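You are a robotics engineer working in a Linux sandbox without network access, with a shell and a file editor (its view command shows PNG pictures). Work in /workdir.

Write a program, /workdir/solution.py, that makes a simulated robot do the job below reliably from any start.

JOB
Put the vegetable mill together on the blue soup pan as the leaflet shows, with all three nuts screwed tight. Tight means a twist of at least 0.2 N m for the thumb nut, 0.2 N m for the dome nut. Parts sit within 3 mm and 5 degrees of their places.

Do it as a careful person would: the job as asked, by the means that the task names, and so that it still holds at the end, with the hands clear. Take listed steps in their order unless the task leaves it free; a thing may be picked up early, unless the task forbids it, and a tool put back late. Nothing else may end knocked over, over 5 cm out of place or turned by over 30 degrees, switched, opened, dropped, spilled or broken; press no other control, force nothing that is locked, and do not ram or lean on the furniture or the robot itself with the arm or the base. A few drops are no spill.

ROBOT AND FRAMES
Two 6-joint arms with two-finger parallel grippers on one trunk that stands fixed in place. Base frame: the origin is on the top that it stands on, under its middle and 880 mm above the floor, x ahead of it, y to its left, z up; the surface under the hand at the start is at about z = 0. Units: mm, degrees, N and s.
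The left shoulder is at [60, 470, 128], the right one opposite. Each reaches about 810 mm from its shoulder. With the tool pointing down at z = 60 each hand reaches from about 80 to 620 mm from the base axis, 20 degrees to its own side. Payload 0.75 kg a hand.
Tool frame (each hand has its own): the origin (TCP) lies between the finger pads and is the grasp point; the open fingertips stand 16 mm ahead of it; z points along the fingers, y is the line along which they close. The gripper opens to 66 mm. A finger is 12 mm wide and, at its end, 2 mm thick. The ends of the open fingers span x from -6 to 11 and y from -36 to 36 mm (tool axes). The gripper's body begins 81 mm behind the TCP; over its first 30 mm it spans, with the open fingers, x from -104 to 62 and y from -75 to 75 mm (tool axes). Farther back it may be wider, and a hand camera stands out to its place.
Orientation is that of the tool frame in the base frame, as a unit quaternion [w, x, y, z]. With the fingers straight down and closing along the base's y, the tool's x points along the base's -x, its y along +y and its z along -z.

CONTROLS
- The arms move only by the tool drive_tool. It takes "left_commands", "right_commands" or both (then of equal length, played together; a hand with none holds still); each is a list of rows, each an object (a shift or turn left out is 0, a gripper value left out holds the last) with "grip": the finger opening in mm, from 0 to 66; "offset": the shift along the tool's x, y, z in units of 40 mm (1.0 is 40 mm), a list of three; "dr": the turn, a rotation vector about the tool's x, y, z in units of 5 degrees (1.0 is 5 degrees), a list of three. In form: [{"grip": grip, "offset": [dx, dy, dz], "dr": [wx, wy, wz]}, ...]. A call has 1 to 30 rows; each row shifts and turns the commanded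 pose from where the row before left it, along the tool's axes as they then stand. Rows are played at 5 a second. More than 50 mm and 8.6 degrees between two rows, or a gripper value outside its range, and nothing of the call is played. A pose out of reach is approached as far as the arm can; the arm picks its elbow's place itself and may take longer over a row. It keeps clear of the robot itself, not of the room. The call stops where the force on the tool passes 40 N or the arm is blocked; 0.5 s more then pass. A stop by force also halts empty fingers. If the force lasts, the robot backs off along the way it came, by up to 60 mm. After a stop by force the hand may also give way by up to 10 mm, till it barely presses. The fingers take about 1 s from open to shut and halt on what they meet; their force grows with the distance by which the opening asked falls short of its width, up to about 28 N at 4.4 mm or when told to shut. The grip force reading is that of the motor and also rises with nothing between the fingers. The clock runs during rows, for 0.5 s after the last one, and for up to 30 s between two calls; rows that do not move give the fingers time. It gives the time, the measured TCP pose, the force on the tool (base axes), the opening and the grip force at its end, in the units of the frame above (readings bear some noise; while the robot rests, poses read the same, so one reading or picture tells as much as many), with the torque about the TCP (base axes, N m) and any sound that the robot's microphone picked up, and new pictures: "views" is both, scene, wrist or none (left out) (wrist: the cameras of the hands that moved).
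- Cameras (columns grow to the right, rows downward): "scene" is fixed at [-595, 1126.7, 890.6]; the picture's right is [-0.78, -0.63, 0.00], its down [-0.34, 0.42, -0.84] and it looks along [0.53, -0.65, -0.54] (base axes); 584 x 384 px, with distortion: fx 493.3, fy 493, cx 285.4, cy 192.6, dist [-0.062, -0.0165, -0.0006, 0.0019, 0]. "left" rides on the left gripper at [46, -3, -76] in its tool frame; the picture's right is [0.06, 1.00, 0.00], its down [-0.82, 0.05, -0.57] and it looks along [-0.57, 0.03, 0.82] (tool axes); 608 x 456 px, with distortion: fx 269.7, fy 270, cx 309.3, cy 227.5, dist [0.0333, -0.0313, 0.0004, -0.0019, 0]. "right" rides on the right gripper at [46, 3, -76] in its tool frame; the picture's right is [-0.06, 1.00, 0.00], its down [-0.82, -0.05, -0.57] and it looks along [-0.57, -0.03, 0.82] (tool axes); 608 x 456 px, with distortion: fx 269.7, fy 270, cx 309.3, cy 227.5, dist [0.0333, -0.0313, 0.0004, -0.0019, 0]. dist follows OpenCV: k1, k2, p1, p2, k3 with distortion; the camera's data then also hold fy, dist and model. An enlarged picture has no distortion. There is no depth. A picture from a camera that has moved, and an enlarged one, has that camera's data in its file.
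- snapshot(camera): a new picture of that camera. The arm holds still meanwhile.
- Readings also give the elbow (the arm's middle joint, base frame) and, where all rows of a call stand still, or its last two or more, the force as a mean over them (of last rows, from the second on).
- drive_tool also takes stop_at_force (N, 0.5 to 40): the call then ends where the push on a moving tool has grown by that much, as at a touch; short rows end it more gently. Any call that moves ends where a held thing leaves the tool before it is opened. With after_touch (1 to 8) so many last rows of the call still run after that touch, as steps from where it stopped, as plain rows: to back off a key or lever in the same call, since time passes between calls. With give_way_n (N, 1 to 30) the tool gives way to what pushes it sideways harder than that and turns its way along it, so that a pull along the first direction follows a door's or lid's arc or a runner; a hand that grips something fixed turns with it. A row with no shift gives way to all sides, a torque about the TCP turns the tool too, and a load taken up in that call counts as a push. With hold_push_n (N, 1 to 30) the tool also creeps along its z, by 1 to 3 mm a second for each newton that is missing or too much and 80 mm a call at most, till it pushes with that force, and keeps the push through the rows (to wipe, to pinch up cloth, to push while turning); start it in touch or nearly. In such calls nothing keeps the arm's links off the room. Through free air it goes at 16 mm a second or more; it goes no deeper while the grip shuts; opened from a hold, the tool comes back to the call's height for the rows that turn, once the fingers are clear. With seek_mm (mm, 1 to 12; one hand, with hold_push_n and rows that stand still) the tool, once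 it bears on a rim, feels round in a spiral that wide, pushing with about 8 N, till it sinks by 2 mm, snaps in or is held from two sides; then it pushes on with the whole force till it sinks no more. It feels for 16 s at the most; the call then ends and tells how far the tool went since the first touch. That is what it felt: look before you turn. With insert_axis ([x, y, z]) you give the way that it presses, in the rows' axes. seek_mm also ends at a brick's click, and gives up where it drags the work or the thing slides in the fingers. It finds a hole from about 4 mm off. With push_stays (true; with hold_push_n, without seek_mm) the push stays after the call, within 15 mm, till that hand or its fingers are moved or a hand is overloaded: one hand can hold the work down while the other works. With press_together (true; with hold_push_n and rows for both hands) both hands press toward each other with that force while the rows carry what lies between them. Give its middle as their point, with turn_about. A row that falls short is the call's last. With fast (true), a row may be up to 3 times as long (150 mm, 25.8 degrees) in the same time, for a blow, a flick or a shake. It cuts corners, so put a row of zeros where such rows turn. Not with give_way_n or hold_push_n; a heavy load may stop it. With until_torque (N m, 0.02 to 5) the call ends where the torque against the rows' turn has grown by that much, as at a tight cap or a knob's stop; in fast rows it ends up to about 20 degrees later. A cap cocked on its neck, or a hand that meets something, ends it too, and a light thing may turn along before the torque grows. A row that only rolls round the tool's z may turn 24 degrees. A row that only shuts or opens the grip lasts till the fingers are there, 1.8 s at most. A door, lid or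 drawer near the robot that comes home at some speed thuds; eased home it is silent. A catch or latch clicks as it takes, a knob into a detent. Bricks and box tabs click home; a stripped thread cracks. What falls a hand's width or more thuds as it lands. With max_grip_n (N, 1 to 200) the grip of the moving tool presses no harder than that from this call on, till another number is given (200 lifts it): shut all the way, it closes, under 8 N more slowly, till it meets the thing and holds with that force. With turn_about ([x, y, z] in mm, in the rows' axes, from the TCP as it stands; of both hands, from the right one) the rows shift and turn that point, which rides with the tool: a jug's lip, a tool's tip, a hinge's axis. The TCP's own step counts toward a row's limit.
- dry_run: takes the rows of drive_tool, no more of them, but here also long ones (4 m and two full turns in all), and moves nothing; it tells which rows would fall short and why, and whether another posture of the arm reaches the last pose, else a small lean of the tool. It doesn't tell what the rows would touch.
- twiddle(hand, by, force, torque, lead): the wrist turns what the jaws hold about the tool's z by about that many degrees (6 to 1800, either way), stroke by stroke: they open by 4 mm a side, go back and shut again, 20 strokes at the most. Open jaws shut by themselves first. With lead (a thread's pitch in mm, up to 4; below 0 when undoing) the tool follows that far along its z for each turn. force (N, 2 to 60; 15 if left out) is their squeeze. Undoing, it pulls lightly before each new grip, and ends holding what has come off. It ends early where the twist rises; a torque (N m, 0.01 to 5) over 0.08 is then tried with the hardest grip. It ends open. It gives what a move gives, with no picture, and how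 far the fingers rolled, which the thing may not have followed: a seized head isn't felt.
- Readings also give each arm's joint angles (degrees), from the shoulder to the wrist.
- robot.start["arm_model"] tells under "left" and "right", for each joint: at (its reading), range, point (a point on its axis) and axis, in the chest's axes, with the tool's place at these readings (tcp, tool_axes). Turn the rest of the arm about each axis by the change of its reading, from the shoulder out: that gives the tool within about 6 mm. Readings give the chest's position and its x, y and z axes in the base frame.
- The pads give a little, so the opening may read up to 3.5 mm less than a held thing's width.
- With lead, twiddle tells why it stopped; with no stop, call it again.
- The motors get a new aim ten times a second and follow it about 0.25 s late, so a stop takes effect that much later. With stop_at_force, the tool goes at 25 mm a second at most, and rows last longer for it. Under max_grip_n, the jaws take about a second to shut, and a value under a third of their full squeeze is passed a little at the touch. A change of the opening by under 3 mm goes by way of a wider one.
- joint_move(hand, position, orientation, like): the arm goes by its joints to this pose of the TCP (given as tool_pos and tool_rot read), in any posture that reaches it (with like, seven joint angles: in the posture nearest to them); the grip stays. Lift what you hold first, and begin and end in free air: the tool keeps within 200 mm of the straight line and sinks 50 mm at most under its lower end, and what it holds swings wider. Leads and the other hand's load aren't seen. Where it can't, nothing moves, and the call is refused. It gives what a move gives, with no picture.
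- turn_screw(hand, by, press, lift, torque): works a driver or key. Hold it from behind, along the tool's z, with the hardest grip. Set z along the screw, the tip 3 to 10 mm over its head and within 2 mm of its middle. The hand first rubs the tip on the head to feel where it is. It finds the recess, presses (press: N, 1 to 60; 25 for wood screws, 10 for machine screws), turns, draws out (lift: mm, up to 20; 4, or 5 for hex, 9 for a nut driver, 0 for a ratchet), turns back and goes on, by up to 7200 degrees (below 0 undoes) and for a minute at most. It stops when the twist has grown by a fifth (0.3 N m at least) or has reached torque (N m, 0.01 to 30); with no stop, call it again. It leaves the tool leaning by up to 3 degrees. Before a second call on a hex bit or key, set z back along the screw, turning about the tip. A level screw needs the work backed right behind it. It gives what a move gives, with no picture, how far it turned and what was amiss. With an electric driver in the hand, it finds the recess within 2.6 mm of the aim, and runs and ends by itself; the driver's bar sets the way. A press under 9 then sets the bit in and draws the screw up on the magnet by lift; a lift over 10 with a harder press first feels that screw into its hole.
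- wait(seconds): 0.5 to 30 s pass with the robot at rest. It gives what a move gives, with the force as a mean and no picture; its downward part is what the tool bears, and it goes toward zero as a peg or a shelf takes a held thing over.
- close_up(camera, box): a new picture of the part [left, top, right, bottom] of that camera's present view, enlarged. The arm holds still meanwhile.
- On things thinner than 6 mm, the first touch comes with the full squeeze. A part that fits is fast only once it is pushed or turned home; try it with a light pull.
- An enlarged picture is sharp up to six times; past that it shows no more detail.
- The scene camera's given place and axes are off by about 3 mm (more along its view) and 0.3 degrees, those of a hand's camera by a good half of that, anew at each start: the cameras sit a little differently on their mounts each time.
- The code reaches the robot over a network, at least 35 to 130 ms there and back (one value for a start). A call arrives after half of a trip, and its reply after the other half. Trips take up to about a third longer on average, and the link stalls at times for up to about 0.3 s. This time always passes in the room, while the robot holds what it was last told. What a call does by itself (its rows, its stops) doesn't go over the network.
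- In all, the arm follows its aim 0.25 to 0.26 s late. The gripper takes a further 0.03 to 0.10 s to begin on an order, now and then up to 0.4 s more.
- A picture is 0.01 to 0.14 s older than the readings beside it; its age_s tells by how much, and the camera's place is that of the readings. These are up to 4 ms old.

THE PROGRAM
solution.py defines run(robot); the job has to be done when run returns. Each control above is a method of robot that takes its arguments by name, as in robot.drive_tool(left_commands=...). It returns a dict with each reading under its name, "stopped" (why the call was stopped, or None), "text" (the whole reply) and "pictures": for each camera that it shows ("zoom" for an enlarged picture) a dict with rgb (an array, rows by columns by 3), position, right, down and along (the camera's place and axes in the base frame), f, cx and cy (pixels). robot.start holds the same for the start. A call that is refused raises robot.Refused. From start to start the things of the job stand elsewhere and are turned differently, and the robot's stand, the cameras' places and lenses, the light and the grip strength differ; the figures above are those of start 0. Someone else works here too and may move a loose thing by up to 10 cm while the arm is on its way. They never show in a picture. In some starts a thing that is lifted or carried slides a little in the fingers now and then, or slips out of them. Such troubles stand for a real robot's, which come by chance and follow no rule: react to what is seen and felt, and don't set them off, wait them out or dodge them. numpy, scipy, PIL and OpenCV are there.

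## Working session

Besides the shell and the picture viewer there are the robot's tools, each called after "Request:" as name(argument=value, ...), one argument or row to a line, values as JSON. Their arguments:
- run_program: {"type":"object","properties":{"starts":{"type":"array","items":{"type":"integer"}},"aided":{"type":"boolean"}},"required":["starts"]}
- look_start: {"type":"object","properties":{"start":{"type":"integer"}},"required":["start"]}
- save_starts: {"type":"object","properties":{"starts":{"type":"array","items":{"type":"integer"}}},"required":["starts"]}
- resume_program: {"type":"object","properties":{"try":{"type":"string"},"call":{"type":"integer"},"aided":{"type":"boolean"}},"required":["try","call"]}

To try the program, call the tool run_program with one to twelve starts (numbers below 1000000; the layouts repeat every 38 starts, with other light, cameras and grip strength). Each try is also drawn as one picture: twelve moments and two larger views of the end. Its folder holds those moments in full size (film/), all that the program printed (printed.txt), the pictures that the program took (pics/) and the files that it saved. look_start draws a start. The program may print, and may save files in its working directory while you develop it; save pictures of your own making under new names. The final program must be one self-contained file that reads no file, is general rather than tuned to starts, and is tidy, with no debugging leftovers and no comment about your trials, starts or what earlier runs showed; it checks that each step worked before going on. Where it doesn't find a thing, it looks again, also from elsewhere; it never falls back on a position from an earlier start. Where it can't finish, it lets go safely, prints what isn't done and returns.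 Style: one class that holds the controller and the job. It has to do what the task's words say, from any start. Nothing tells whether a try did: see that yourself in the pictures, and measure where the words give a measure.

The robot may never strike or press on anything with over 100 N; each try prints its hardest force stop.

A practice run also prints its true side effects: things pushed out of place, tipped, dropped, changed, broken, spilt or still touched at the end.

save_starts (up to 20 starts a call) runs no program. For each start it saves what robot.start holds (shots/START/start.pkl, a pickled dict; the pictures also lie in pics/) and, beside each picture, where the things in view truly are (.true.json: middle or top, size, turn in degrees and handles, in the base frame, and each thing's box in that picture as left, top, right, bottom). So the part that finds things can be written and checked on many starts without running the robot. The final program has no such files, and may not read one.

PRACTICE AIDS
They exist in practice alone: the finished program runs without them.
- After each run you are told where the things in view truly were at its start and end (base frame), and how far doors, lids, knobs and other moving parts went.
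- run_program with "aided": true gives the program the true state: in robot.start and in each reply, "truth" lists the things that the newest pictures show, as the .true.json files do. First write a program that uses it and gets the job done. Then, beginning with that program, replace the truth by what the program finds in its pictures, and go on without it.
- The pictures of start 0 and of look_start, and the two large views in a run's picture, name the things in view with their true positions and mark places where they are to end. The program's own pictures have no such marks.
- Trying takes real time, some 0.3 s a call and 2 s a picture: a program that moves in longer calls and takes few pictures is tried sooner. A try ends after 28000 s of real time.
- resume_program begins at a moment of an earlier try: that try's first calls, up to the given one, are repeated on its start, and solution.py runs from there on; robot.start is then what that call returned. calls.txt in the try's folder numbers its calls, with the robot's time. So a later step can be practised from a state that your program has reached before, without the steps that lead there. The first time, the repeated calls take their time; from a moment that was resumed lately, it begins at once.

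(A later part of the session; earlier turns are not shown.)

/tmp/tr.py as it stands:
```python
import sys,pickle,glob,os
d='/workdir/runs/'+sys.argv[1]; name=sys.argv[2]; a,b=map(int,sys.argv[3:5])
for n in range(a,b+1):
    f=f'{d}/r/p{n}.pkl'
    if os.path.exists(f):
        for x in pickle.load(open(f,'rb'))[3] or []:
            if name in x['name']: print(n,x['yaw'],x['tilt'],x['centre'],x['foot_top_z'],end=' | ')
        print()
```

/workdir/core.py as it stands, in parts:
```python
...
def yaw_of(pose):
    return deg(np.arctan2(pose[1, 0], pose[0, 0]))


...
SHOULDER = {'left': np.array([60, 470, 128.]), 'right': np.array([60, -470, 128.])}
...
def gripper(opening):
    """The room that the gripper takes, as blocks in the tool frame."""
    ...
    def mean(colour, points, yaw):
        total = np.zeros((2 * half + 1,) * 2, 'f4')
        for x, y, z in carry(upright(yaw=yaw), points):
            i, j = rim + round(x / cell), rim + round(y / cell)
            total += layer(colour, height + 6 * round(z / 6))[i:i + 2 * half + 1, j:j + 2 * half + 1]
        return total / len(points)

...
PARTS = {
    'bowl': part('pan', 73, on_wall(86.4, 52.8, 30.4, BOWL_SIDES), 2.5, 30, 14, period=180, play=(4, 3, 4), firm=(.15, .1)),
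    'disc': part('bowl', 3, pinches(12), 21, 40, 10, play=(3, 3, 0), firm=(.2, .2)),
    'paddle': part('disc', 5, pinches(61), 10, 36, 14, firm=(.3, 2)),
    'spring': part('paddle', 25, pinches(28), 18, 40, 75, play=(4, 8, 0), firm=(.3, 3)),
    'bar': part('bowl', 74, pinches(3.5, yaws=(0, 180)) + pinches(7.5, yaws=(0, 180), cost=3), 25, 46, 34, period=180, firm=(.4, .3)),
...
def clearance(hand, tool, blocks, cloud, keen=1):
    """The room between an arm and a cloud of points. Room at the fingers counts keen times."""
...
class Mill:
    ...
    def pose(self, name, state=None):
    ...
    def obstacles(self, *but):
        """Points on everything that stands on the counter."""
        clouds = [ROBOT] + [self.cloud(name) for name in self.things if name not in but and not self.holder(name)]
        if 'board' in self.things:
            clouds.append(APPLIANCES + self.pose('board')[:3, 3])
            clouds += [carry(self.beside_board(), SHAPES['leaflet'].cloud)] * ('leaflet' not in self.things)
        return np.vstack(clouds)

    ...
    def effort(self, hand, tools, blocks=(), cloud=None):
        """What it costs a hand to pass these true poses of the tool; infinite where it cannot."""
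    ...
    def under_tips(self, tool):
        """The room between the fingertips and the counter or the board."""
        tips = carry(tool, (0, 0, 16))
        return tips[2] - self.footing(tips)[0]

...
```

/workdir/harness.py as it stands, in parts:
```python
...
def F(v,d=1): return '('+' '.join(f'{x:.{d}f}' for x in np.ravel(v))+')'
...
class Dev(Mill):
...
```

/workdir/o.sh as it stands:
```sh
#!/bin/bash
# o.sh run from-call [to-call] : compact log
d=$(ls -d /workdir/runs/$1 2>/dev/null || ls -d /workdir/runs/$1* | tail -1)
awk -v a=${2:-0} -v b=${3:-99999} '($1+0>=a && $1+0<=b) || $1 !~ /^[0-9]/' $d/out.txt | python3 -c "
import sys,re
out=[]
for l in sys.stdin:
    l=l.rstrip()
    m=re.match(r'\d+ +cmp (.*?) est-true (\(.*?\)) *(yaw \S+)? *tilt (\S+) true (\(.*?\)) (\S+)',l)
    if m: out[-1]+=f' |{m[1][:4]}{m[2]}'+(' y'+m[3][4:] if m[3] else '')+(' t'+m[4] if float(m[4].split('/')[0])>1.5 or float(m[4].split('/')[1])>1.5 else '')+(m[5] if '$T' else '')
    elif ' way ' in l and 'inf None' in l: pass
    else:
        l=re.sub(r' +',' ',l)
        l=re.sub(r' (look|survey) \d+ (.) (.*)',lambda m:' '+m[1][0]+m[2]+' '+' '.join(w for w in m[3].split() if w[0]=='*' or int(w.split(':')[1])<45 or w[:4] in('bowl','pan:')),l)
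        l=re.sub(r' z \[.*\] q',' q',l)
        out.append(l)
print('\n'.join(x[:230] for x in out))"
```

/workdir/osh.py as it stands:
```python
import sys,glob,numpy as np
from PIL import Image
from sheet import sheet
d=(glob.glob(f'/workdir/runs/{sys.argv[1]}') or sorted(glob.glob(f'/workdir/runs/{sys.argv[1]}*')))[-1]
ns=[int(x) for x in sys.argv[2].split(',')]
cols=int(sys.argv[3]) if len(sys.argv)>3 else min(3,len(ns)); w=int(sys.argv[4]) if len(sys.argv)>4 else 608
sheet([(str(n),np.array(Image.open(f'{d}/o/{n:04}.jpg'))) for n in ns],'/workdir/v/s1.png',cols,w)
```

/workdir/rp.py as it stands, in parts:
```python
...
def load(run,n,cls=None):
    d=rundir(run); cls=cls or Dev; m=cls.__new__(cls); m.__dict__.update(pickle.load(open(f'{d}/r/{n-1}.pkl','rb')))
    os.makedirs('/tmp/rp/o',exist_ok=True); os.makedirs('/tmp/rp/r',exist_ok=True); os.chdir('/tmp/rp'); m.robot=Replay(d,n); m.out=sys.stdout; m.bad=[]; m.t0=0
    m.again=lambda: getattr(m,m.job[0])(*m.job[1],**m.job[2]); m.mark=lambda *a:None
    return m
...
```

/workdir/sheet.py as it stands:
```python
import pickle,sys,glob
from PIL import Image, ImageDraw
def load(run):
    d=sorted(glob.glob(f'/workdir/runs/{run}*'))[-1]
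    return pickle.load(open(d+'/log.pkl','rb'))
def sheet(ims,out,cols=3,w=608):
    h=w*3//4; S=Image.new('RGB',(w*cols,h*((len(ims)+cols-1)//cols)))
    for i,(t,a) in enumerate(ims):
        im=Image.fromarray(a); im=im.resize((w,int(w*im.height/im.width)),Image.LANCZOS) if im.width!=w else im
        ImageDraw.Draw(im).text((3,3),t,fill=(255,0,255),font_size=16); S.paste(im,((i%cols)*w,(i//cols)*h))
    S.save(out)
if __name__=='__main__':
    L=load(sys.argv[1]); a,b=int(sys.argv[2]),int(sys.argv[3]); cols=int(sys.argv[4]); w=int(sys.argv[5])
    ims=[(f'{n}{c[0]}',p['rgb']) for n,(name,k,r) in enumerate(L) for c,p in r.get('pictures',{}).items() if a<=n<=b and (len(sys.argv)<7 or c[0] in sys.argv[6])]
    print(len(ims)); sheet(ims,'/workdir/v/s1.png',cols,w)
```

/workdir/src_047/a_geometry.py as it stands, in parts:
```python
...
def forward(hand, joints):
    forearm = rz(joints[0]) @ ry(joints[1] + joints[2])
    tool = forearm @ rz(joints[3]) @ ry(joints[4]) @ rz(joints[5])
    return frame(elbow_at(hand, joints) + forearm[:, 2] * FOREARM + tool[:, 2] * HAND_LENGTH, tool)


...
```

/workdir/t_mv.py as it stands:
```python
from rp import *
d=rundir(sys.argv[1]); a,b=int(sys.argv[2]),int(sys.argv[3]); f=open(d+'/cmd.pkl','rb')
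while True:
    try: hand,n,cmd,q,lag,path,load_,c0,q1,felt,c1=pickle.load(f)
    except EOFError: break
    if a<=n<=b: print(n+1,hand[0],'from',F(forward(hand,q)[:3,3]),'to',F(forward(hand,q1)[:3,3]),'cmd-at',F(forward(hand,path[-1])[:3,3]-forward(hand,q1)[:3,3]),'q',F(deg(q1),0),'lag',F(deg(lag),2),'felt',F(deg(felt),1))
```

```bash
cd /workdir; python3 /tmp/tr.py 048_start98 dome 680 699; python3 t_mv.py 048_start98 684 696 | cut -c1-170; ./o.sh 048_start98 255 275 | cut -c1-160 | grep -v " way " | head -20;  python3 /tmp/tr.py 048_start98 bar 262 278;  ./o.sh 048_start100 450 478 | cut -c1-160 | grep -v " way " | head -24; python3 /tmp/tr.py 048_start100 thumb 452 480; python3 osh.py 048_start98 682,686,698,699 4 420
```

```text
682 30.0 0 [302.0, -137.0, 19.0] [9.0, 29.0] | 
684 30.0 0 [302.0, -137.0, 19.0] [9.0, 29.0] | 
686 30.0 0 [302.0, -137.0, 19.0] [9.0, 29.0] | 
698 -81.0 0 [328.0, -177.0, 10.0] [0.0, 20.0] | 
699 -81.0 0 [328.0, -177.0, 10.0] [0.0, 20.0] | 
685 l from (290.8 -122.5 43.6) to (296.8 -133.5 36.9) cmd-at (3.2 -2.9 9.1) q (-70 47 59 7 44 -18) lag (0.15 1.00 -0.52 -0.16 0.14 0.15) felt (-0.1 0.4 -0.4 -0.1 0.2 0.1)
687 l from (296.1 -132.3 36.8) to (298.8 -135.4 29.5) cmd-at (3.1 -2.9 9.3) q (-70 48 58 7 45 -17) lag (0.15 1.00 -0.52 -0.16 0.28 0.15) felt (0.1 0.9 -0.3 0.0 0.3 0.1)
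688 l from (298.8 -135.4 29.5) to (298.1 -133.1 24.3) cmd-at (1.3 -4.5 30.0) q (-70 48 59 7 44 -17) lag (0.08 1.00 -0.52 -0.16 0.28 0.15) felt (0.0 -1.0 0.3 -0.0 -0.2 -0.
689 l from (298.1 -133.1 24.3) to (298.1 -132.7 25.5) cmd-at (2.1 -7.8 39.8) q (-70 48 59 8 44 -18) lag (-0.15 -1.00 0.52 0.16 -0.28 -0.15) felt (0.1 -1.0 -0.5 -0.1 0.3 -
690 l from (298.1 -132.7 25.5) to (299.0 -134.9 31.6) cmd-at (0.6 -6.7 37.8) q (-70 48 58 7 45 -18) lag (-0.15 -1.00 -0.52 0.16 0.28 -0.15) felt (0.1 -1.0 -0.3 -0.1 0.2 -
691 l from (299.0 -134.9 31.6) to (297.8 -132.8 25.8) cmd-at (0.2 -5.5 35.7) q (-70 47 60 7 43 -18) lag (-0.15 -1.00 -0.52 -0.03 0.28 0.04) felt (-0.1 -1.0 -0.0 0.0 0.1 -
692 l from (297.8 -132.8 25.8) to (298.7 -133.4 30.7) cmd-at (0.5 -7.9 40.7) q (-70 47 59 8 44 -18) lag (-0.15 -0.96 0.52 0.16 -0.28 -0.08) felt (-0.1 -1.0 -0.5 0.1 0.3 0
695 l from (299.3 -135.8 40.6) to (287.9 -115.7 78.3) cmd-at (-1.4 -1.7 32.6) q (-71 39 65 8 45 -18) lag (-0.10 -0.22 -0.27 0.04 0.28 -0.04) felt (-0.1 -1.0 0.2 0.1 0.3 0
697 l from (287.2 -114.2 77.9) to (280.5 -118.1 83.2) cmd-at (-1.0 -3.3 8.8) q (-74 41 61 18 52 -40) lag (-0.09 -0.90 0.39 -0.02 -0.13 0.02) felt (-0.1 0.5 -0.4 0.1 0.2 0
255 route l (336 -82 82) q (-73 54 37 30 80 100) 0.1s
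257 ll *bar:71 |bar(3.2 0.4 1.5) y-0 t3.0/0
259 ll *bar:67 |bar(3.2 0.2 1.1) y-0 t2.6/0
261 ll *bar:65 |bar(3.1 0.2 1.0) y-0 t2.5/0
269 settle 7 (0.5 -0.5 4.1 -0.5 -0.1 0.5)
270 closed bar 0.0
270 TROUBLE the fingers missed the bar @ ['install', 'pick', 'pick', 'close_on', 'close_on']
272 STEP install bar try 1 clock 338 cpu 46
273 route l (180 400 326) q (-32 -37 102 1 115 -36) 0.1s
275 route r (379 -85 84) q (44 38 61 17 89 -136) 0.2s
 bowl (-1.8 -0.3 0.3 0.0 -0.0 -1.4)
 disc (0.9 1.8 -0.2 -0.2 -0.3 -0.1)
 paddle (0.5 0.6 -0.4 -0.9 1.5 -0.7)
 spring (1.3 -0.2 0.1 -0.8 -0.6 -7.2)
 bar (0.5 0.2 -0.1 -1.8 -0.3 0.1)
 nut 1 (-0.4 0.1 -0.1 -0.7 1.1 0.2)
 nut 2 (-0.2 0.2 -0.4 0.9 0.3 1.4)
 crank (-0.0 -0.5 0.8 1.0 4.0 1.4)
278 1.0 0 [359.0, -75.0, 25.0] [21.0, 29.0] | 
451 STEP fasten nut 2 try 0 clock 554 cpu 58
452 route l (354 -115 76) q (-65 47 50 9 56 160) 0.1s
456 ll *nut2:3
456 ll *nut2:0 |nut (-29.3 -65.6 -0.1)
456 TROUBLE the nut 2 is not where it was @ ['fasten', 'install', 'pick', 'pick', 'reach', 'expect']
456 STEP fasten nut 2 try 1 clock 568 cpu 60
457 route l (302 48 282) q (-64 17 58 12 92 138) 0.0s
460 sl pan:74 bowl:82 boar:39 *nut2:115
460 sl *nut2:0 |nut (4.4 -1.9 0.0)
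461 route l (399 -45 76) q (-52 38 67 -16 49 28) 0.0s
463 ll *nut2:80 |nut (4.4 -2.3 -0.2)
465 ll *nut2:81 |nut (4.4 -2.1 -0.2)
467 ll *nut2:83 |nut (4.3 -2.0 -0.1)
472 settle 4 (0.0 -0.1 0.2 0.1 -0.3 -0.2)
473 closed nut 2 32.5
473 TROUBLE the fingers missed the nut 2 @ ['fasten', 'install', 'pick', 'pick', 'close_on', 'close_on']
475 STEP fasten nut 2 try 2 clock 596 cpu 62
476 route l (386 -52 76) q (-60 37 68 10 47 -23) 0.0s
478 ll *nut2:82 |nut (7.1 -1.6 0.2)
 bowl (1.4 0.2 0.3 -0.0 -0.1 -0.3)
 disc (1.1 0.1 -0.1 0.1 -0.1 -2.2)
 paddle (-0.7 0.6 -0.6 -0.4 1.2 1.6)
 spring (1.3 3.3 0.1 3.4 -1.6 6.9)
 bar (0.3 0.9 -1.0 0.8 0.1 -0.1)
455 -54.0 0 [357.0, 329.0, 163.0] [155.0, 171.0] | 455 -60.0 1 [389.0, -97.0, 17.0] [9.0, 25.0] | 
456 -54.0 0 [357.0, 329.0, 163.0] [155.0, 171.0] | 456 -60.0 0 [402.0, -72.0, 17.0] [9.0, 25.0] | 
459 -54.0 0 [357.0, 329.0, 163.0] [155.0, 171.0] | 459 -60.0 0 [402.0, -72.0, 17.0] [9.0, 25.0] | 
460 -54.0 0 [357.0, 329.0, 163.0] [155.0, 171.0] | 460 -60.0 0 [402.0, -72.0, 17.0] [9.0, 25.0] | 
463 -54.0 0 [357.0, 329.0, 163.0] [155.0, 171.0] | 463 -60.0 0 [402.0, -72.0, 17.0] [9.0, 25.0] | 
465 -54.0 0 [357.0, 329.0, 163.0] [155.0, 171.0] | 465 -60.0 0 [402.0, -72.0, 17.0] [9.0, 25.0] | 
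467 -54.0 0 [357.0, 329.0, 163.0] [155.0, 171.0] | 467 -60.0 0 [402.0, -72.0, 17.0] [9.0, 25.0] | 
478 -54.0 0 [357.0, 329.0, 163.0] [155.0, 171.0] | 478 -54.0 0 [398.0, -70.0, 17.0] [9.0, 25.0] | 
480 -54.0 0 [357.0, 329.0, 163.0] [155.0, 171.0] | 480 -54.0 0 [398.0, -70.0, 17.0] [9.0, 25.0] | 
```

View /workdir/v/s1.png

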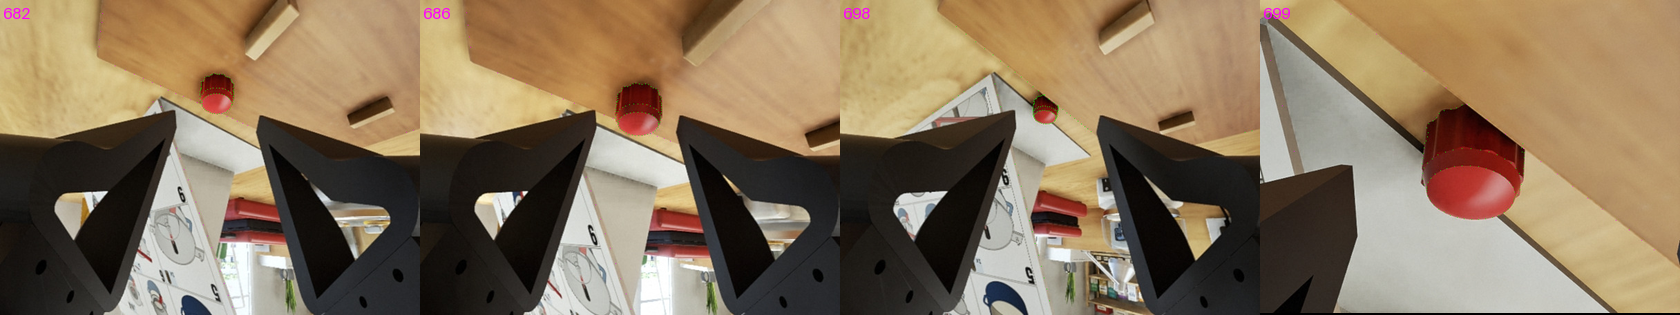

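```bash
cd /workdir; cat > t_creep.py <<'E'
from rp import *
import collections
res=collections.defaultdict(list)
for d in sorted(glob.glob('/workdir/runs/'+sys.argv[1]+'*')):
    f=open(d+'/cmd.pkl','rb'); C=[]
    while True:
        try: C.append(pickle.load(f))
        except EOFError: break
    for l in open(d+'/out.txt'):
        w=l.split()
        if len(w)>2 and w[1]=='closed':
            n=int(w[0]); nxt=next((c for c in C if c[1]>=n),None)
            if nxt is None: continue
            hand=nxt[0]; prev=[c for c in C if c[1]<n and c[0]==hand]
            if not prev: continue
            p=prev[-1]; relaxed=len(p[5])==1 and np.abs(p[5][0]-(p[2]-p[4])).max()<1e-6
            cr=forward(hand,nxt[3])[:3,3]-forward(hand,p[8])[:3,3]; mv=forward(hand,p[8])[:3,3]-forward(hand,p[3])[:3,3]
            kind='relaxed' if relaxed else 'plain'
            res[kind].append([*cr,*(mv*relaxed)])
            if abs(cr[2])>3.5 or relaxed and abs(mv[2])>3: print(d[-3:],n,w[2],kind,'creep',F(cr),'relaxmove',F(mv*relaxed),'lag',F(deg(p[4]),1),'felt',F(deg(p[9]),1),'q',F(deg(p[8][:3]),0))
for k,v in res.items(): v=np.array(v); print(k,len(v),'mean',F(v.mean(0),2),'sd',F(v.std(0),2),'max',F(np.abs(v).max(0)))
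E
python3 t_creep.py 048 | tail -50; grep -n "JOINT_STICTION\s*=\|JOINT_STIFFNESS\s*=" -B1 -A1 src/a_geometry.py
```

```text
105 164 paddle plain creep (-0.7 1.1 -5.4) relaxmove (0.0 0.0 -0.0) lag (-0.1 1.0 -0.5 -0.2 0.3 -0.1) felt (0.0 -0.8 0.2 0.1 0.0 -0.0) q (-58 43 52)
108 450 nut relaxed creep (-2.0 -0.8 -0.1) relaxmove (-0.4 -0.7 -4.1) lag (-0.1 -1.0 0.5 -0.2 -0.3 0.1) felt (-0.0 -0.8 0.0 0.0 -0.0 -0.0) q (-55 34 49)
110 115 paddle plain creep (-0.8 0.9 -3.7) relaxmove (-0.0 0.0 -0.0) lag (-0.1 1.0 0.5 0.2 -0.3 -0.0) felt (-0.1 1.0 0.2 0.0 0.0 -0.1) q (-51 51 38)
111 243 bar plain creep (0.0 -1.1 5.9) relaxmove (0.0 0.0 0.0) lag (-0.1 -1.0 0.5 0.2 -0.3 -0.1) felt (-0.1 -1.0 -0.5 0.1 0.2 0.1) q (-70 58 37)
t91 210 bar plain creep (1.0 -1.6 4.5) relaxmove (0.0 -0.0 0.0) lag (0.1 -1.0 0.5 0.1 0.3 0.1) felt (-0.0 -1.0 -0.5 -0.1 0.0 -0.1) q (-64 46 57)
t98 693 dome plain creep (0.6 -2.4 9.9) relaxmove (0.0 -0.0 0.0) lag (-0.1 -1.0 0.5 0.2 -0.3 -0.1) felt (-0.1 -1.0 -0.5 0.1 0.3 0.1) q (-70 47 59)
plain 159 mean (0.01 -0.03 0.17 0.00 0.00 0.00) sd (0.60 0.78 1.51 0.00 0.00 0.00) max (2.1 2.4 9.9 0.0 0.0 0.0)
relaxed 360 mean (-0.03 -0.15 0.19 -0.00 0.01 -0.15) sd (0.66 0.67 0.57 0.42 0.40 0.59) max (2.1 2.9 3.5 1.7 1.3 4.1)
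87-JOINT_MIN, JOINT_MAX = rad([-170, -100, 20, -170, 5, -172]), rad([170, 68, 174, 170, 123, 172])
88:JOINT_STIFFNESS = np.array([75, 76, 145, 32, 38, 14.])
89:JOINT_STICTION = rad([.15, 1., .52, .16, .28, .15])
90-LEVERS = np.array([550, 550, 400, 250, 250, 120])
```

```bash
cd /workdir; grep "^699" runs/048_start98/out.txt | head -12 | cut -c1-150; cat t1.py | head -20; cat > /tmp/d.py <<'E'
import sys; sys.path.insert(0,'/workdir')
from rp import *
m=Dev.__new__(Dev); m.__dict__.update(pickle.load(open('/workdir/runs/048_start98/ck/699.pkl','rb'))); m.out=sys.stdout; m.setbacks=0
for n in ('dome','board','leaflet'): print(n,F(m.pose(n)[:3,3]),yaw_of(m.pose(n)))
P=m.pose('dome'); cloud=m.obstacles('dome'); blocks=gripper(44)
for bias,g in PARTS['dome'].grasps[::10]:
    T=P@g; print(F(T[:3,3],0),'%.0f'%yaw_of(T),'tips %.1f'%m.under_tips(T),[(h[0],'%.1f'%m.effort(h,[T]),'%.1f'%clearance(h,T,blocks,cloud,3)) for h in SHOULDER])
E
python3 /tmp/d.py
```

```text
699   look 698 l *dome:118 leaf:93 boar:60
699   look 699 l *dome:85
699      cmp dome est-true (-1.7 0.5 0.5)  tilt 0.1/0 true (328 -177 0) -81.0
699 TROUBLE the dome has moved @ ['fasten', 'install', 'pick', 'pick', 'reach']
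699 STEP fasten dome try 2 clock 930 cpu 83
699   way dome inf None
699   way dome inf None
699 TROUBLE no hand can move the dome @ ['fasten', 'install', 'next_move']
699 STEP fasten dome try 3 clock 930 cpu 84
699   way dome inf None
699   way dome inf None
699 TROUBLE no hand can move the dome @ ['fasten', 'install', 'next_move']
from rp import *
def ck(run,n):
    m=Dev.__new__(Dev); m.__dict__.update(pickle.load(open(f'{rundir(run)}/ck/{n}.pkl','rb'))); m.out=sys.stdout; return m
if __name__=='__main__':
  m=ck('046_start57',1088); ax=m.pose('paddle')[:3,3]; print(ax,yaw_of(m.pose('crank')),yaw_of(m.pose('bowl')),m.turner(ax+(0,0,95)))
  cloud=m.obstacles('crank'); hand='right'
  print('err',G6(gap(forward(hand,m.arms[hand].joints),m.tool(hand))))
  for yaw in range(-140,-70,10):
    out=[]
    for b,g in STRADDLES[::2]:
        t=upright(*ax,yaw)@g; e=inv(m.tool(hand,inverse(hand,t)))@t
        out.append('L%.0f q%s r%.0f'%(norm(to_wrist(hand,t@e)),F(deg(inverse(hand,t@e))[3:],0),min(clearance(hand,x,gripper(50),cloud,3) for x in(t,backed(t,50)))))
    print(yaw,*out[:3])
  m=ck('046_start57',62); print([ (F(m.pose('pan')[:3,3]), m.ease_of(m.pose('pan')@s)) for s in PARTS['bowl'].seats])
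dome (326.3 -176.5 0.5) 10.440594931977436
board (359.9 -38.0 -0.7) -0.22710434098326293
leaflet (238.1 -389.9 1.8) -97.84946890165192
(326 -176 22) -170 tips 6.0 [('l', 'inf', '-41.5'), ('r', '0.0', '-13.8')]
(326 -176 22) -140 tips 6.0 [('l', 'inf', '-41.5'), ('r', '0.0', '-13.8')]
(326 -176 22) -110 tips 6.0 [('l', 'inf', '-41.5'), ('r', '0.0', '-13.8')]
(326 -176 22) -80 tips 6.0 [('l', 'inf', '-41.5'), ('r', '0.1', '-26.6')]
(326 -176 22) -50 tips 6.0 [('l', 'inf', '-41.5'), ('r', '0.1', '-29.4')]
(326 -176 22) -20 tips 6.0 [('l', 'inf', '-41.5'), ('r', '0.2', '-38.2')]
(326 -176 22) 10 tips 6.0 [('l', 'inf', '-41.5'), ('r', '0.4', '-13.8')]
(326 -176 22) 40 tips 6.0 [('l', 'inf', '-41.5'), ('r', 'inf', '-13.8')]
(326 -176 22) 70 tips 6.0 [('l', 'inf', '-41.5'), ('r', '0.8', '-13.8')]
(326 -176 22) 100 tips 6.0 [('l', 'inf', '-41.5'), ('r', '0.3', '-26.6')]
(326 -176 22) 130 tips 6.0 [('l', 'inf', '-41.5'), ('r', '0.2', '-26.7')]
(326 -176 22) 160 tips 6.0 [('l', 'inf', '-41.5'), ('r', '0.1', '-38.2')]
```

```bash
cd /workdir; ls; wc -l src/*; ls runs | tail -15
```

```text
__pycache__
armfit.py
ba.py
ba0.pkl
ba1.pkl
ba2.py
build.py
ck
core.py
ctl.py
dev.py
dims.json
e1.py
ed.py
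est.py
fine.py
geo.py
grid.py
harness.py
harness_names.py
kin.py
lay.py
mem.sh
nl.sh
o.sh
osh.py
ov.py
parts.py
pics
plan.py
rep.sh
rig.py
rp.py
runs
sheet.py
shots
show.py
sm.sh
solution.py
src
src_046
src_047
start0
t1.py
t_bar.py
t_cal.py
t_cen.py
t_cmd.py
t_creep.py
t_cue.py
t_dbg.py
t_dbg2.py
t_det.py
t_dome.py
t_edge.py
t_est.py
t_grip.py
t_held.py
t_knob.py
t_leaf.py
t_mast.py
t_mv.py
t_nut.py
t_off.py
t_one.py
t_plan.py
t_reg.py
t_rel.py
t_sp.py
t_sp2.py
t_sp3.py
t_sp4.py
t_st.py
t_sur.py
tt.py
tw.sh
v
vis.py
xp.py
   157 src/a_geometry.py
   169 src/b_shapes.py
    98 src/c2_parts.py
   232 src/c_vision.py
   257 src/d_control.py
   290 src/e_looking.py
   263 src/f_planning.py
   386 src/g_job.py
  1852 total
047_start71
047_start75
047_start95
048_start100
048_start103
048_start105
048_start107
048_start108
048_start110
048_start111
048_start112
048_start87
048_start91
048_start94
048_start98
```

```bash
cd /workdir; cat src/g_job.py
```

```text
    # ------------------------------------------------------------ handling

    def expect(self, hand, *names, closely=None):
        """Look, and give up the step if one of these things is not where it should be."""
        for name in self.look(hand, *names, closely=closely):
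            if self.is_bare(name) and not self.holder(name) and not self.is_fixed(name):
                self.forget(name)
            raise RuntimeError(f'the {name} is not where it was')

    def reach(self, hand, name, aim, opening):
        """Bring the open fingers to the pose that aim tells, looking at the thing on the way."""
        arm, planned = self.arms[hand], aim()
        self.withdraw(hand)
        self.grip(hand, opening)
        self.travel(hand, backed(planned, 50))
        for back in (22, 7, 0):
            self.expect(hand, name)
            change = gap(planned, aim())
            if norm(change[:3]) > 15 or deg(norm(change[3:])) > 20:
                raise RuntimeError(f'the {name} has moved')
            if not back:
                self.fit(arm.view, hand)
            arm.way_out, arm.wide = 45 - back, opening
            self.glide(hand, backed(aim(), back))
        self.settle(hand, aim())

    def close_on(self, hand, name, width):
        self.grip(hand, 0)
        if not self.has(hand, width):
            raise RuntimeError(f'the fingers missed the {name}')

    def has(self, hand, width):
        return max(width / 3, width - 4) < self.arms[hand].opening < width + 4

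    def pick(self, hand, name, grasp):
        """Take a part. A round one may turn out to have another yaw than was thought; gives the difference."""
        part, lever, yaw = PARTS[name], norm(grasp[:3, 3]), yaw_of(self.pose(name))

        def turn():
            return upright(yaw=(yaw_of(self.pose(name)) - yaw) * (len(LOOKS[name].yaws) == 1))

        def aim():
            return self.pose(name) @ inv(turn()) @ grasp

        spare = max(0, 2.5 - min(self.under_tips(aim() @ frame((x, 0, 0))) for x in (-6, 6)))
        self.reach(hand, name, lambda: lifted(aim(), spare), part.opening)
        if spare > .5:
            self.sink(hand, aim())
        self.close_on(hand, name, part.width)
        self.arms[hand].taken_from = self.pose(name)
        self.put(name, hand, self.pose(name), spread(1 + lever / 40, 1 + lever / 40, 2, 2))
        self.withdraw(hand)
        self.expect(hand, name)
        return turn()

    def sink(self, hand, goal):
        """Lower the tool to a pose and a little beyond, until something bears it; then ease off."""
        arm, tool, short = self.arms[hand], self.tool(hand), 0
        while (drop := min(2.5, tool[2, 3] - short - goal[2, 3] + 2)) > .5 and short < (3.2 if arm.push > 5.5 else 6):
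            miss = goal[:2, 3] - tool[:2, 3]
            miss *= norm(miss) > .6
            self.glide(hand, frame(tool[:3, 3] + (*(.5 * miss), -drop), goal[:3, :3]))
            before, tool = tool, self.tool(hand)
            short = .85 * short + drop - (before[2, 3] - tool[2, 3])
            goal = frame((*(-.25 * miss), 0)) @ goal
        if short > 1:
            self.nudge(hand, (0, 0, short))

    def place(self, name, base, seat):
        """Lower a held part onto its seat, given in the frame of its base or of the counter, and let go of it there."""
        hand, (entry, rest) = self.holder(name), (PARTS[name].entry, PARTS[name].rest) if base else (6, 0)
        arm, names = self.arms[hand], [name, 'bowl' if base == 'disc' else base] if base else [name]
        aside = frame((*self.rng.normal(size=2) * min(1, .3 * self.setbacks), 0))

        def above(height):
            return aside @ lifted(self.pose(base) @ seat, height) @ self.pose_in(name, hand)

        broad, planned = name in ('bowl', 'disc', 'paddle'), self.pose(base)
        heights = (70, 28, 8, 2) if broad and base else (28, 8, 2)
        self.travel(hand, above(entry + heights[0]))
        for height in heights[1:]:
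            self.loosen(name, spread(.3, .3, .5, .5))
            self.expect(hand, *names, closely=self.pose(name)[:3, 3] if base and not broad and height == 2 else None)
            if norm(gap(planned, self.pose(base))[:3]) > 20:
                raise RuntimeError(f'the {base} has moved')
            self.settle(hand, above(entry + height), .6 if height == 2 and base else 1 + height / 10)
        self.sink(hand, above(rest if base else -6))
        arm.way_out = max(20, above(entry + 20)[2, 3] - self.tool(hand)[2, 3])
        self.touched(name, base)
        self.expect(hand, name)
        miss, firm = gap(seat, self.pose_in(base, name)), PARTS[name].firm if base else LOOKS[name].rest
        if base and miss[2] > rest + min(5 + entry / 25, (entry - rest) / 2):
            raise RuntimeError(f'the {name} does not go home')
        self.grip(hand, arm.wide)
        seat = seat @ upright(*miss[:2], miss[2] if rest else 0, deg(miss[5]))
        self.put(name, base, self.pose(base) @ seat, spread(1.5, *firm, 2))
        self.touched(base)
        arm.way_out = 45
        self.withdraw(hand)
        self.expect(hand, name)

    def touched(self, *names):
        """Things that were touched may have shifted a little, and so may all that bears them."""
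        doubts = {'pan': (.15, 0, 0, .1), 'bowl': (.7, 0, 0, .5), 'disc': (.3, 0, 0, 0), 'paddle': (.3, .1, .7, 4)}
        for name in {each for name in names for each in self.bearers(name)} - set(SHOULDER):
            self.loosen(name, spread(*doubts.get(name, (.5, .7, 1, 1))))

    def off_seat(self, name):
        """The nearest seat of a part, and the step from there to where it is."""
        part = PARTS[name]
        misses = [(seat, gap(seat, self.pose_in(part.on, name))) for seat in part.seats]
        return min(misses, key=lambda entry: norm(entry[1][:2]) + abs(deg(entry[1][5])))

    def seated(self, name):
        part, miss = PARTS[name], self.off_seat(name)[1]
        offs = norm(miss[:2]), deg(norm(miss[3:5])), abs(deg(miss[5]))
        return -3 < miss[2] < part.rest + 2.5 and all(off < most for off, most in zip(offs, part.play))

    def slide(self, name, goal, by, grasps, width, opening):
        """Shift a thing, gripped by this part of it, to a pose on what bears it, without lifting it."""
        base = self.things[name].on
        _, hand, grasp, _ = self.best_way(by, [(0, self.pose(base) @ goal @ self.pose_in(name, by))], grasps, opening, 10)
        if hand is None:
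            raise RuntimeError(f'no hand can shift the {name}')
        self.reach(hand, by, lambda: self.pose(by) @ grasp, opening)
        self.close_on(hand, by, width)
        for _ in range(4):
            self.loosen(name, spread(1.5, 0, 0, 1.5))
            self.expect(hand, name)
            before, move = self.tool(hand), level(self.pose(base) @ goal) @ inv(level(self.pose(name)))
            miss = gap(goal, self.pose_in(base, name))
            if norm(miss[:2]) < .7 and abs(deg(miss[5])) < .7 or base is None and norm(miss[:2]) < 3:
                break
            self.glide(hand, move @ before, 4)
            self.moved(name, level(self.tool(hand) @ inv(before) @ self.pose(name)) @ inv(level(self.pose(name))))
        self.touched(name)
        self.withdraw(hand)
        self.expect(hand, name)

    # ------------------------------------------------------------ nuts and crank

    def round_nut(self, hand, name):
        """The pose of the tool at the start of a stroke."""
        return plumb(hand, carry(self.pose(name), (0, 0, 21)), -STROKE)

    def screw(self, hand, name):
        """Run a nut down, stroke by stroke, until it bears well over the twist asked for. The dome nut has to show that
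        in two grips; as it nears the crank, the knob gets more room, so that the crank does not lag on its square."""
        arm, log, dome = self.arms[hand], self.nuts[name], name == 'dome'
        watched = ('bowl', 'crank')[:1 + dome]
        others = self.pose(watched[-1])
        self.reach(hand, name, lambda: self.round_nut(hand, name), 38)
        for _ in range(20):
            self.relax(hand)
            self.keep_post(OTHER[hand])
            if dome and len(log.idle) == 6:
                self.grip(OTHER[hand], 34)
            self.close_on(hand, name, PARTS[name].width)
            start, height = deg(arm.joints[5]), self.round_nut(hand, name)[2, 3]
            if log.snug:
                self.tighten(hand, log, 3 * dome, height - 3.5)
            else:
                self.run_down(hand, log, 7 * dome)
            self.grip(hand, 38)
            self.turned(name, deg(arm.joints[5]) - start, 10, lead=1)
            self.touched(*watched)
            self.loosen('bowl', spread(1, 0, 0, 4) * log.snug)
            self.glide(hand, lifted(self.tool(hand), height + 6 - self.tool(hand)[2, 3]))
            self.roll(hand, -STROKE - self.wrist_angle(hand))
            self.expect(hand, name, *watched)
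            miss = self.off_seat(name)[1]
            if not self.is_fixed(name) and (norm(miss[:2]) > 5 or miss[2] > 12):
                self.done.remove(name)
                raise RuntimeError(f'the {name} has left its thread')
            log.proofs *= miss[2] < 2.5 or len(log.idle) > 5
            if log.proofs > dome:
                return
            if norm(self.off_seat('bowl')[1][:2]) > 5 or abs(deg(gap(others, self.pose(watched[-1]))[5])) > 25:
                break
            self.settle(hand, self.round_nut(hand, name), 1)
        raise RuntimeError(f'the {name} does not go down')

    def run_down(self, hand, log, press):
        """One stroke with a loose nut. Pressed down, the paddle stays put instead of turning in the crank's play."""
        self.bear_down(hand, press)
        log.snug = self.roll(hand, STROKE - self.wrist_angle(hand), 11.5, until_torque=.12)
        if not log.snug:
            log.idle.append(self.arms[hand].twist)
            log.steps = 0
            self.bear_down(hand, -press)

    def tighten(self, hand, log, press, lowest):
        """Turn a snug nut on in small steps, reading the twist beyond the wrist's own friction. The fingers slip over the
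        nut's crests and bite between them; the longer they only slip, the less margin is asked for."""
        twists = [0]
        self.bear_down(hand, press)
        while len(twists) < (25 if max(twists) > .09 else 9):
            self.roll(hand, 4, rest=2)
            twists.append(self.arms[hand].twist - np.median(log.idle))
            log.steps += 1
            bears = np.mean(sorted(twists)[-2:]) > TIGHT * max(1.1, 1.6 - log.steps / 100)
            log.proofs += bears
            if bears or self.tool(hand)[2, 3] < lowest:
                break
        self.bear_down(hand, -press)
        log.snug = max(twists) > .09

    def spin(self, yaw, within):
        """Turn the crank to this yaw in the bowl by its dome nut: clockwise, so that the nut only gets tighter,
        and pressing, so that the bowl stays on the pan. The crank is then looked at as it lies across the picture."""
        for _ in range(12):
            angle = (yaw_of(self.pose_in('bowl', 'crank')) - yaw + within) % 360 - within
            if angle < within:
                return
            hand, angle = self.turner(self.pose('dome')[:3, 3])[1], min(angle - 8 * (angle > 20), 2 * STROKE)
            self.reach(hand, 'dome', lambda: self.round_nut(hand, 'dome'), 38)
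            self.relax(hand)
            self.close_on(hand, 'dome', PARTS['dome'].width)
            self.bear_down(hand, 3)
            if not self.roll(hand, angle, 8, until_torque=.25):
                self.bear_down(hand, -3)
            self.turned('paddle', angle, 5)
            self.touched('dome')
            self.withdraw(hand)
            across = self.wrist_angle(hand) + yaw_of(self.tool(hand)) - yaw_of(self.pose('crank')) - 90
            self.roll(hand, wrapped(across, 180) - self.wrist_angle(hand))
            self.expect(hand, 'crank')
        raise RuntimeError('the crank does not turn')

    def hold_crank(self):
        """Set the second hand's fingers on either side of the knob, so that the paddle cannot turn with the nut."""
        def options(yaws):
            return self.knob_hold(self.pose('paddle')[:3, 3], yaws, self.obstacles('crank'))

        least, _, yaw, _ = options(range(0, 360, 5))
        if options([yaw_of(self.pose('crank'))])[0] > least + 3:
            self.spin(yaw - yaw_of(self.pose('bowl')), 6)
        cost, hand, _, grasp = options([yaw_of(self.pose('crank'))])
        if cost == np.inf:
            raise RuntimeError('no hand reaches the knob')

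        def aim():
            return upright(*self.pose('paddle')[:3, 3], yaw_of(self.pose('crank'))) @ grasp

        self.reach(hand, 'crank', aim, 56)
        self.arms[hand].post = aim()
        self.keep_post(hand)
        self.grip(hand, 27)

    # ------------------------------------------------------------ the steps of the job

    def get_bearings(self):
        for hand, arm in self.arms.items():
            self.follow(hand, through([arm.joints, raised(hand, arm.joints, 325)], 40))
        self.find(*LOOKS)
        self.need('board', 'pan', 'bowl')

    def bring_pan_near(self):
        """Draw the empty pan a little way if the hands could not do all the work where it stands."""
        self.need('pan')
        pan = self.pose('pan')
        if self.pan_home is None or norm(pan[:3, 3] - self.pan_home) > 50:
            self.pan_home = pan[:3, 3]
        best = min(self.ease_of(pan @ seat) for seat in PARTS['bowl'].seats), pan
        for distance, way in product((15, 30, 43, 70, 100), range(0, 360, 20)):
            goal = frame(self.pan_home + rz(rad(way))[:, 0] * distance, pan[:3, :3])
            price = (4 if distance < 50 else 40) + norm(goal[:3, 3] - pan[:3, 3]) / 20
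            if price < best[0] and self.room_at('pan', [goal])[0] > 7:
                best = cheapest([best, *((price + self.ease_of(goal @ seat), goal) for seat in PARTS['bowl'].seats)])
        if (goal := best[1]) is not pan:
            if hand := self.holder('bowl'):
                self.place('bowl', None, self.arms[hand].taken_from)
            way = np.arctan2(*gap(pan, goal)[1::-1])
            sides = {angle: 3 * abs(np.sin(rad(angle) - way)) - np.cos(rad(angle) - way) + 1
                     for angle in range(0, 360, 10) if abs(wrapped(angle, 180)) >= 30}
            self.slide('pan', goal, 'pan', on_wall(85, 80, 0, sides), 4.5, 34)

    def install(self, name):
        """Bring a part to its seat; where one hand cannot, by way of a free place on the counter."""
        part = PARTS[name]
        for _ in range(8):
            self.need(name, part.on)
            if self.seated(name) and not self.holder(name):
                if self.things[name].on is None:
                    self.put(name, part.on, self.pose(name), spread(1, 1, 1, 1))
                self.done += [name] * (name not in self.done)
                return
            hand, grasp, base, seat = self.next_move(name)
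            if not self.holder(name):
                seat = seat @ self.pick(hand, name, grasp)
            self.place(name, base, seat)
        raise RuntimeError(f'the {name} does not stay on its seat')

    def fasten(self, name):
        if name not in self.done:
            self.install(name)
        miss = self.off_seat('bowl')[1]
        if norm(miss[:2]) > 4 or abs(deg(miss[5])) > 8:
            self.centre_bowl()
        if name == 'dome':
            self.hold_crank()
        self.screw(self.turner(self.pose(name)[:3, 3])[1], name)
        self.free_hands()

    def align_crank(self):
        """The crank has some play on the paddle's square; share that between the two."""
        self.spin(np.clip(deg(self.off_seat('crank')[1][5]) / 2, -2.5, 2.5), 1.5)

    def fit_bowl(self):
        self.bring_pan_near()
        self.install('bowl')

    def fit_crank(self):
        """The paddle turns freely, so see first how its square stands."""
        if 'crank' not in self.done and not self.holder('crank'):
            self.inspect('paddle', dots(range(20, 56, 5), 0, 26), dots(0, range(-55, -19, 5), 18))
        self.install('crank')

    def centre_bowl(self):
        """See from the sides how the bowl sits on the pan, and shift it by its bar until it sits true."""
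        for tolerance in np.arange(1.4, 2.3, .2):
            self.inspect('pan', circle(86, 6, 40), circle(88, 45, 40), dots((-115, 115), range(-15, 16, 10), 69), views=3)
            seat, miss = self.off_seat('bowl')
            if norm(miss[:2]) < tolerance and abs(deg(miss[5])) < 1.5 * tolerance:
                return
            self.slide('bowl', seat, 'bar', BESIDE_HUB, PARTS['bar'].width, PARTS['bar'].opening)
        raise RuntimeError('the bowl does not sit true on the pan')

    def free_hands(self):
        """Draw both hands out of the work; a part that has left the fingers has to be found anew."""
        for hand, arm in sorted(self.arms.items(), key=lambda entry: entry[1].post is not None):
            load = self.load(hand)
            if load and not self.has(hand, PARTS[load].width):
                self.forget(load)
            self.withdraw(hand)

    def attempt(self, action, *arguments):
        for self.setbacks in range(8):
            try:
                self.free_hands()
                return action(*arguments)
            except RuntimeError as trouble:
                print(f'Setback: {trouble}.')
        raise RuntimeError('too many setbacks')

    def steps(self):
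        return [('look round', self.get_bearings), ('put the bowl on the pan', self.fit_bowl),
                *[(f'put the {name} in place', self.install, name) for name in ('disc', 'paddle', 'spring', 'bar')],
                *[(f'screw thumb {name} tight', self.fasten, name) for name in NUTS],
                ('put the crank in place', self.fit_crank), ('screw the dome nut tight', self.fasten, 'dome'),
                ('turn the crank along the bar', self.align_crank), ('centre the bowl', self.centre_bowl)]

    def set_down(self, hand, name):
        """Lower a part where it is until something bears it, and let go."""
        if self.setbacks < 4:
            self.sink(hand, lifted(self.tool(hand), -5 - self.cloud(name)[:, 2].min()))
        self.grip(hand, PARTS[name].opening)
        self.put(name, None, self.pose(name), spread(3, 3, 3, 3))
        self.arms[hand].way_out = 45

    def leave(self):
        """Put back whatever is still held, and take both hands away."""
        for hand, arm in self.arms.items():
            if (name := self.load(hand)) and self.setbacks < 2:
                self.place(name, None, arm.taken_from)
            elif name:
                self.set_down(hand, name)
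        for hand in sorted(SHOULDER, key=lambda hand: self.arms[hand].parked):
            self.park(hand)

    def work(self):
        steps = self.steps()
        try:
            while steps:
                self.attempt(*steps[0][1:])
                steps.pop(0)
        except RuntimeError:
            print('Not done: ' + '; '.join(step[0] for step in steps) + '.')
        try:
            self.attempt(self.leave)
        except RuntimeError:
            print('Not done: take the hands away.')


def run(robot):
    Mill(robot).work()
```

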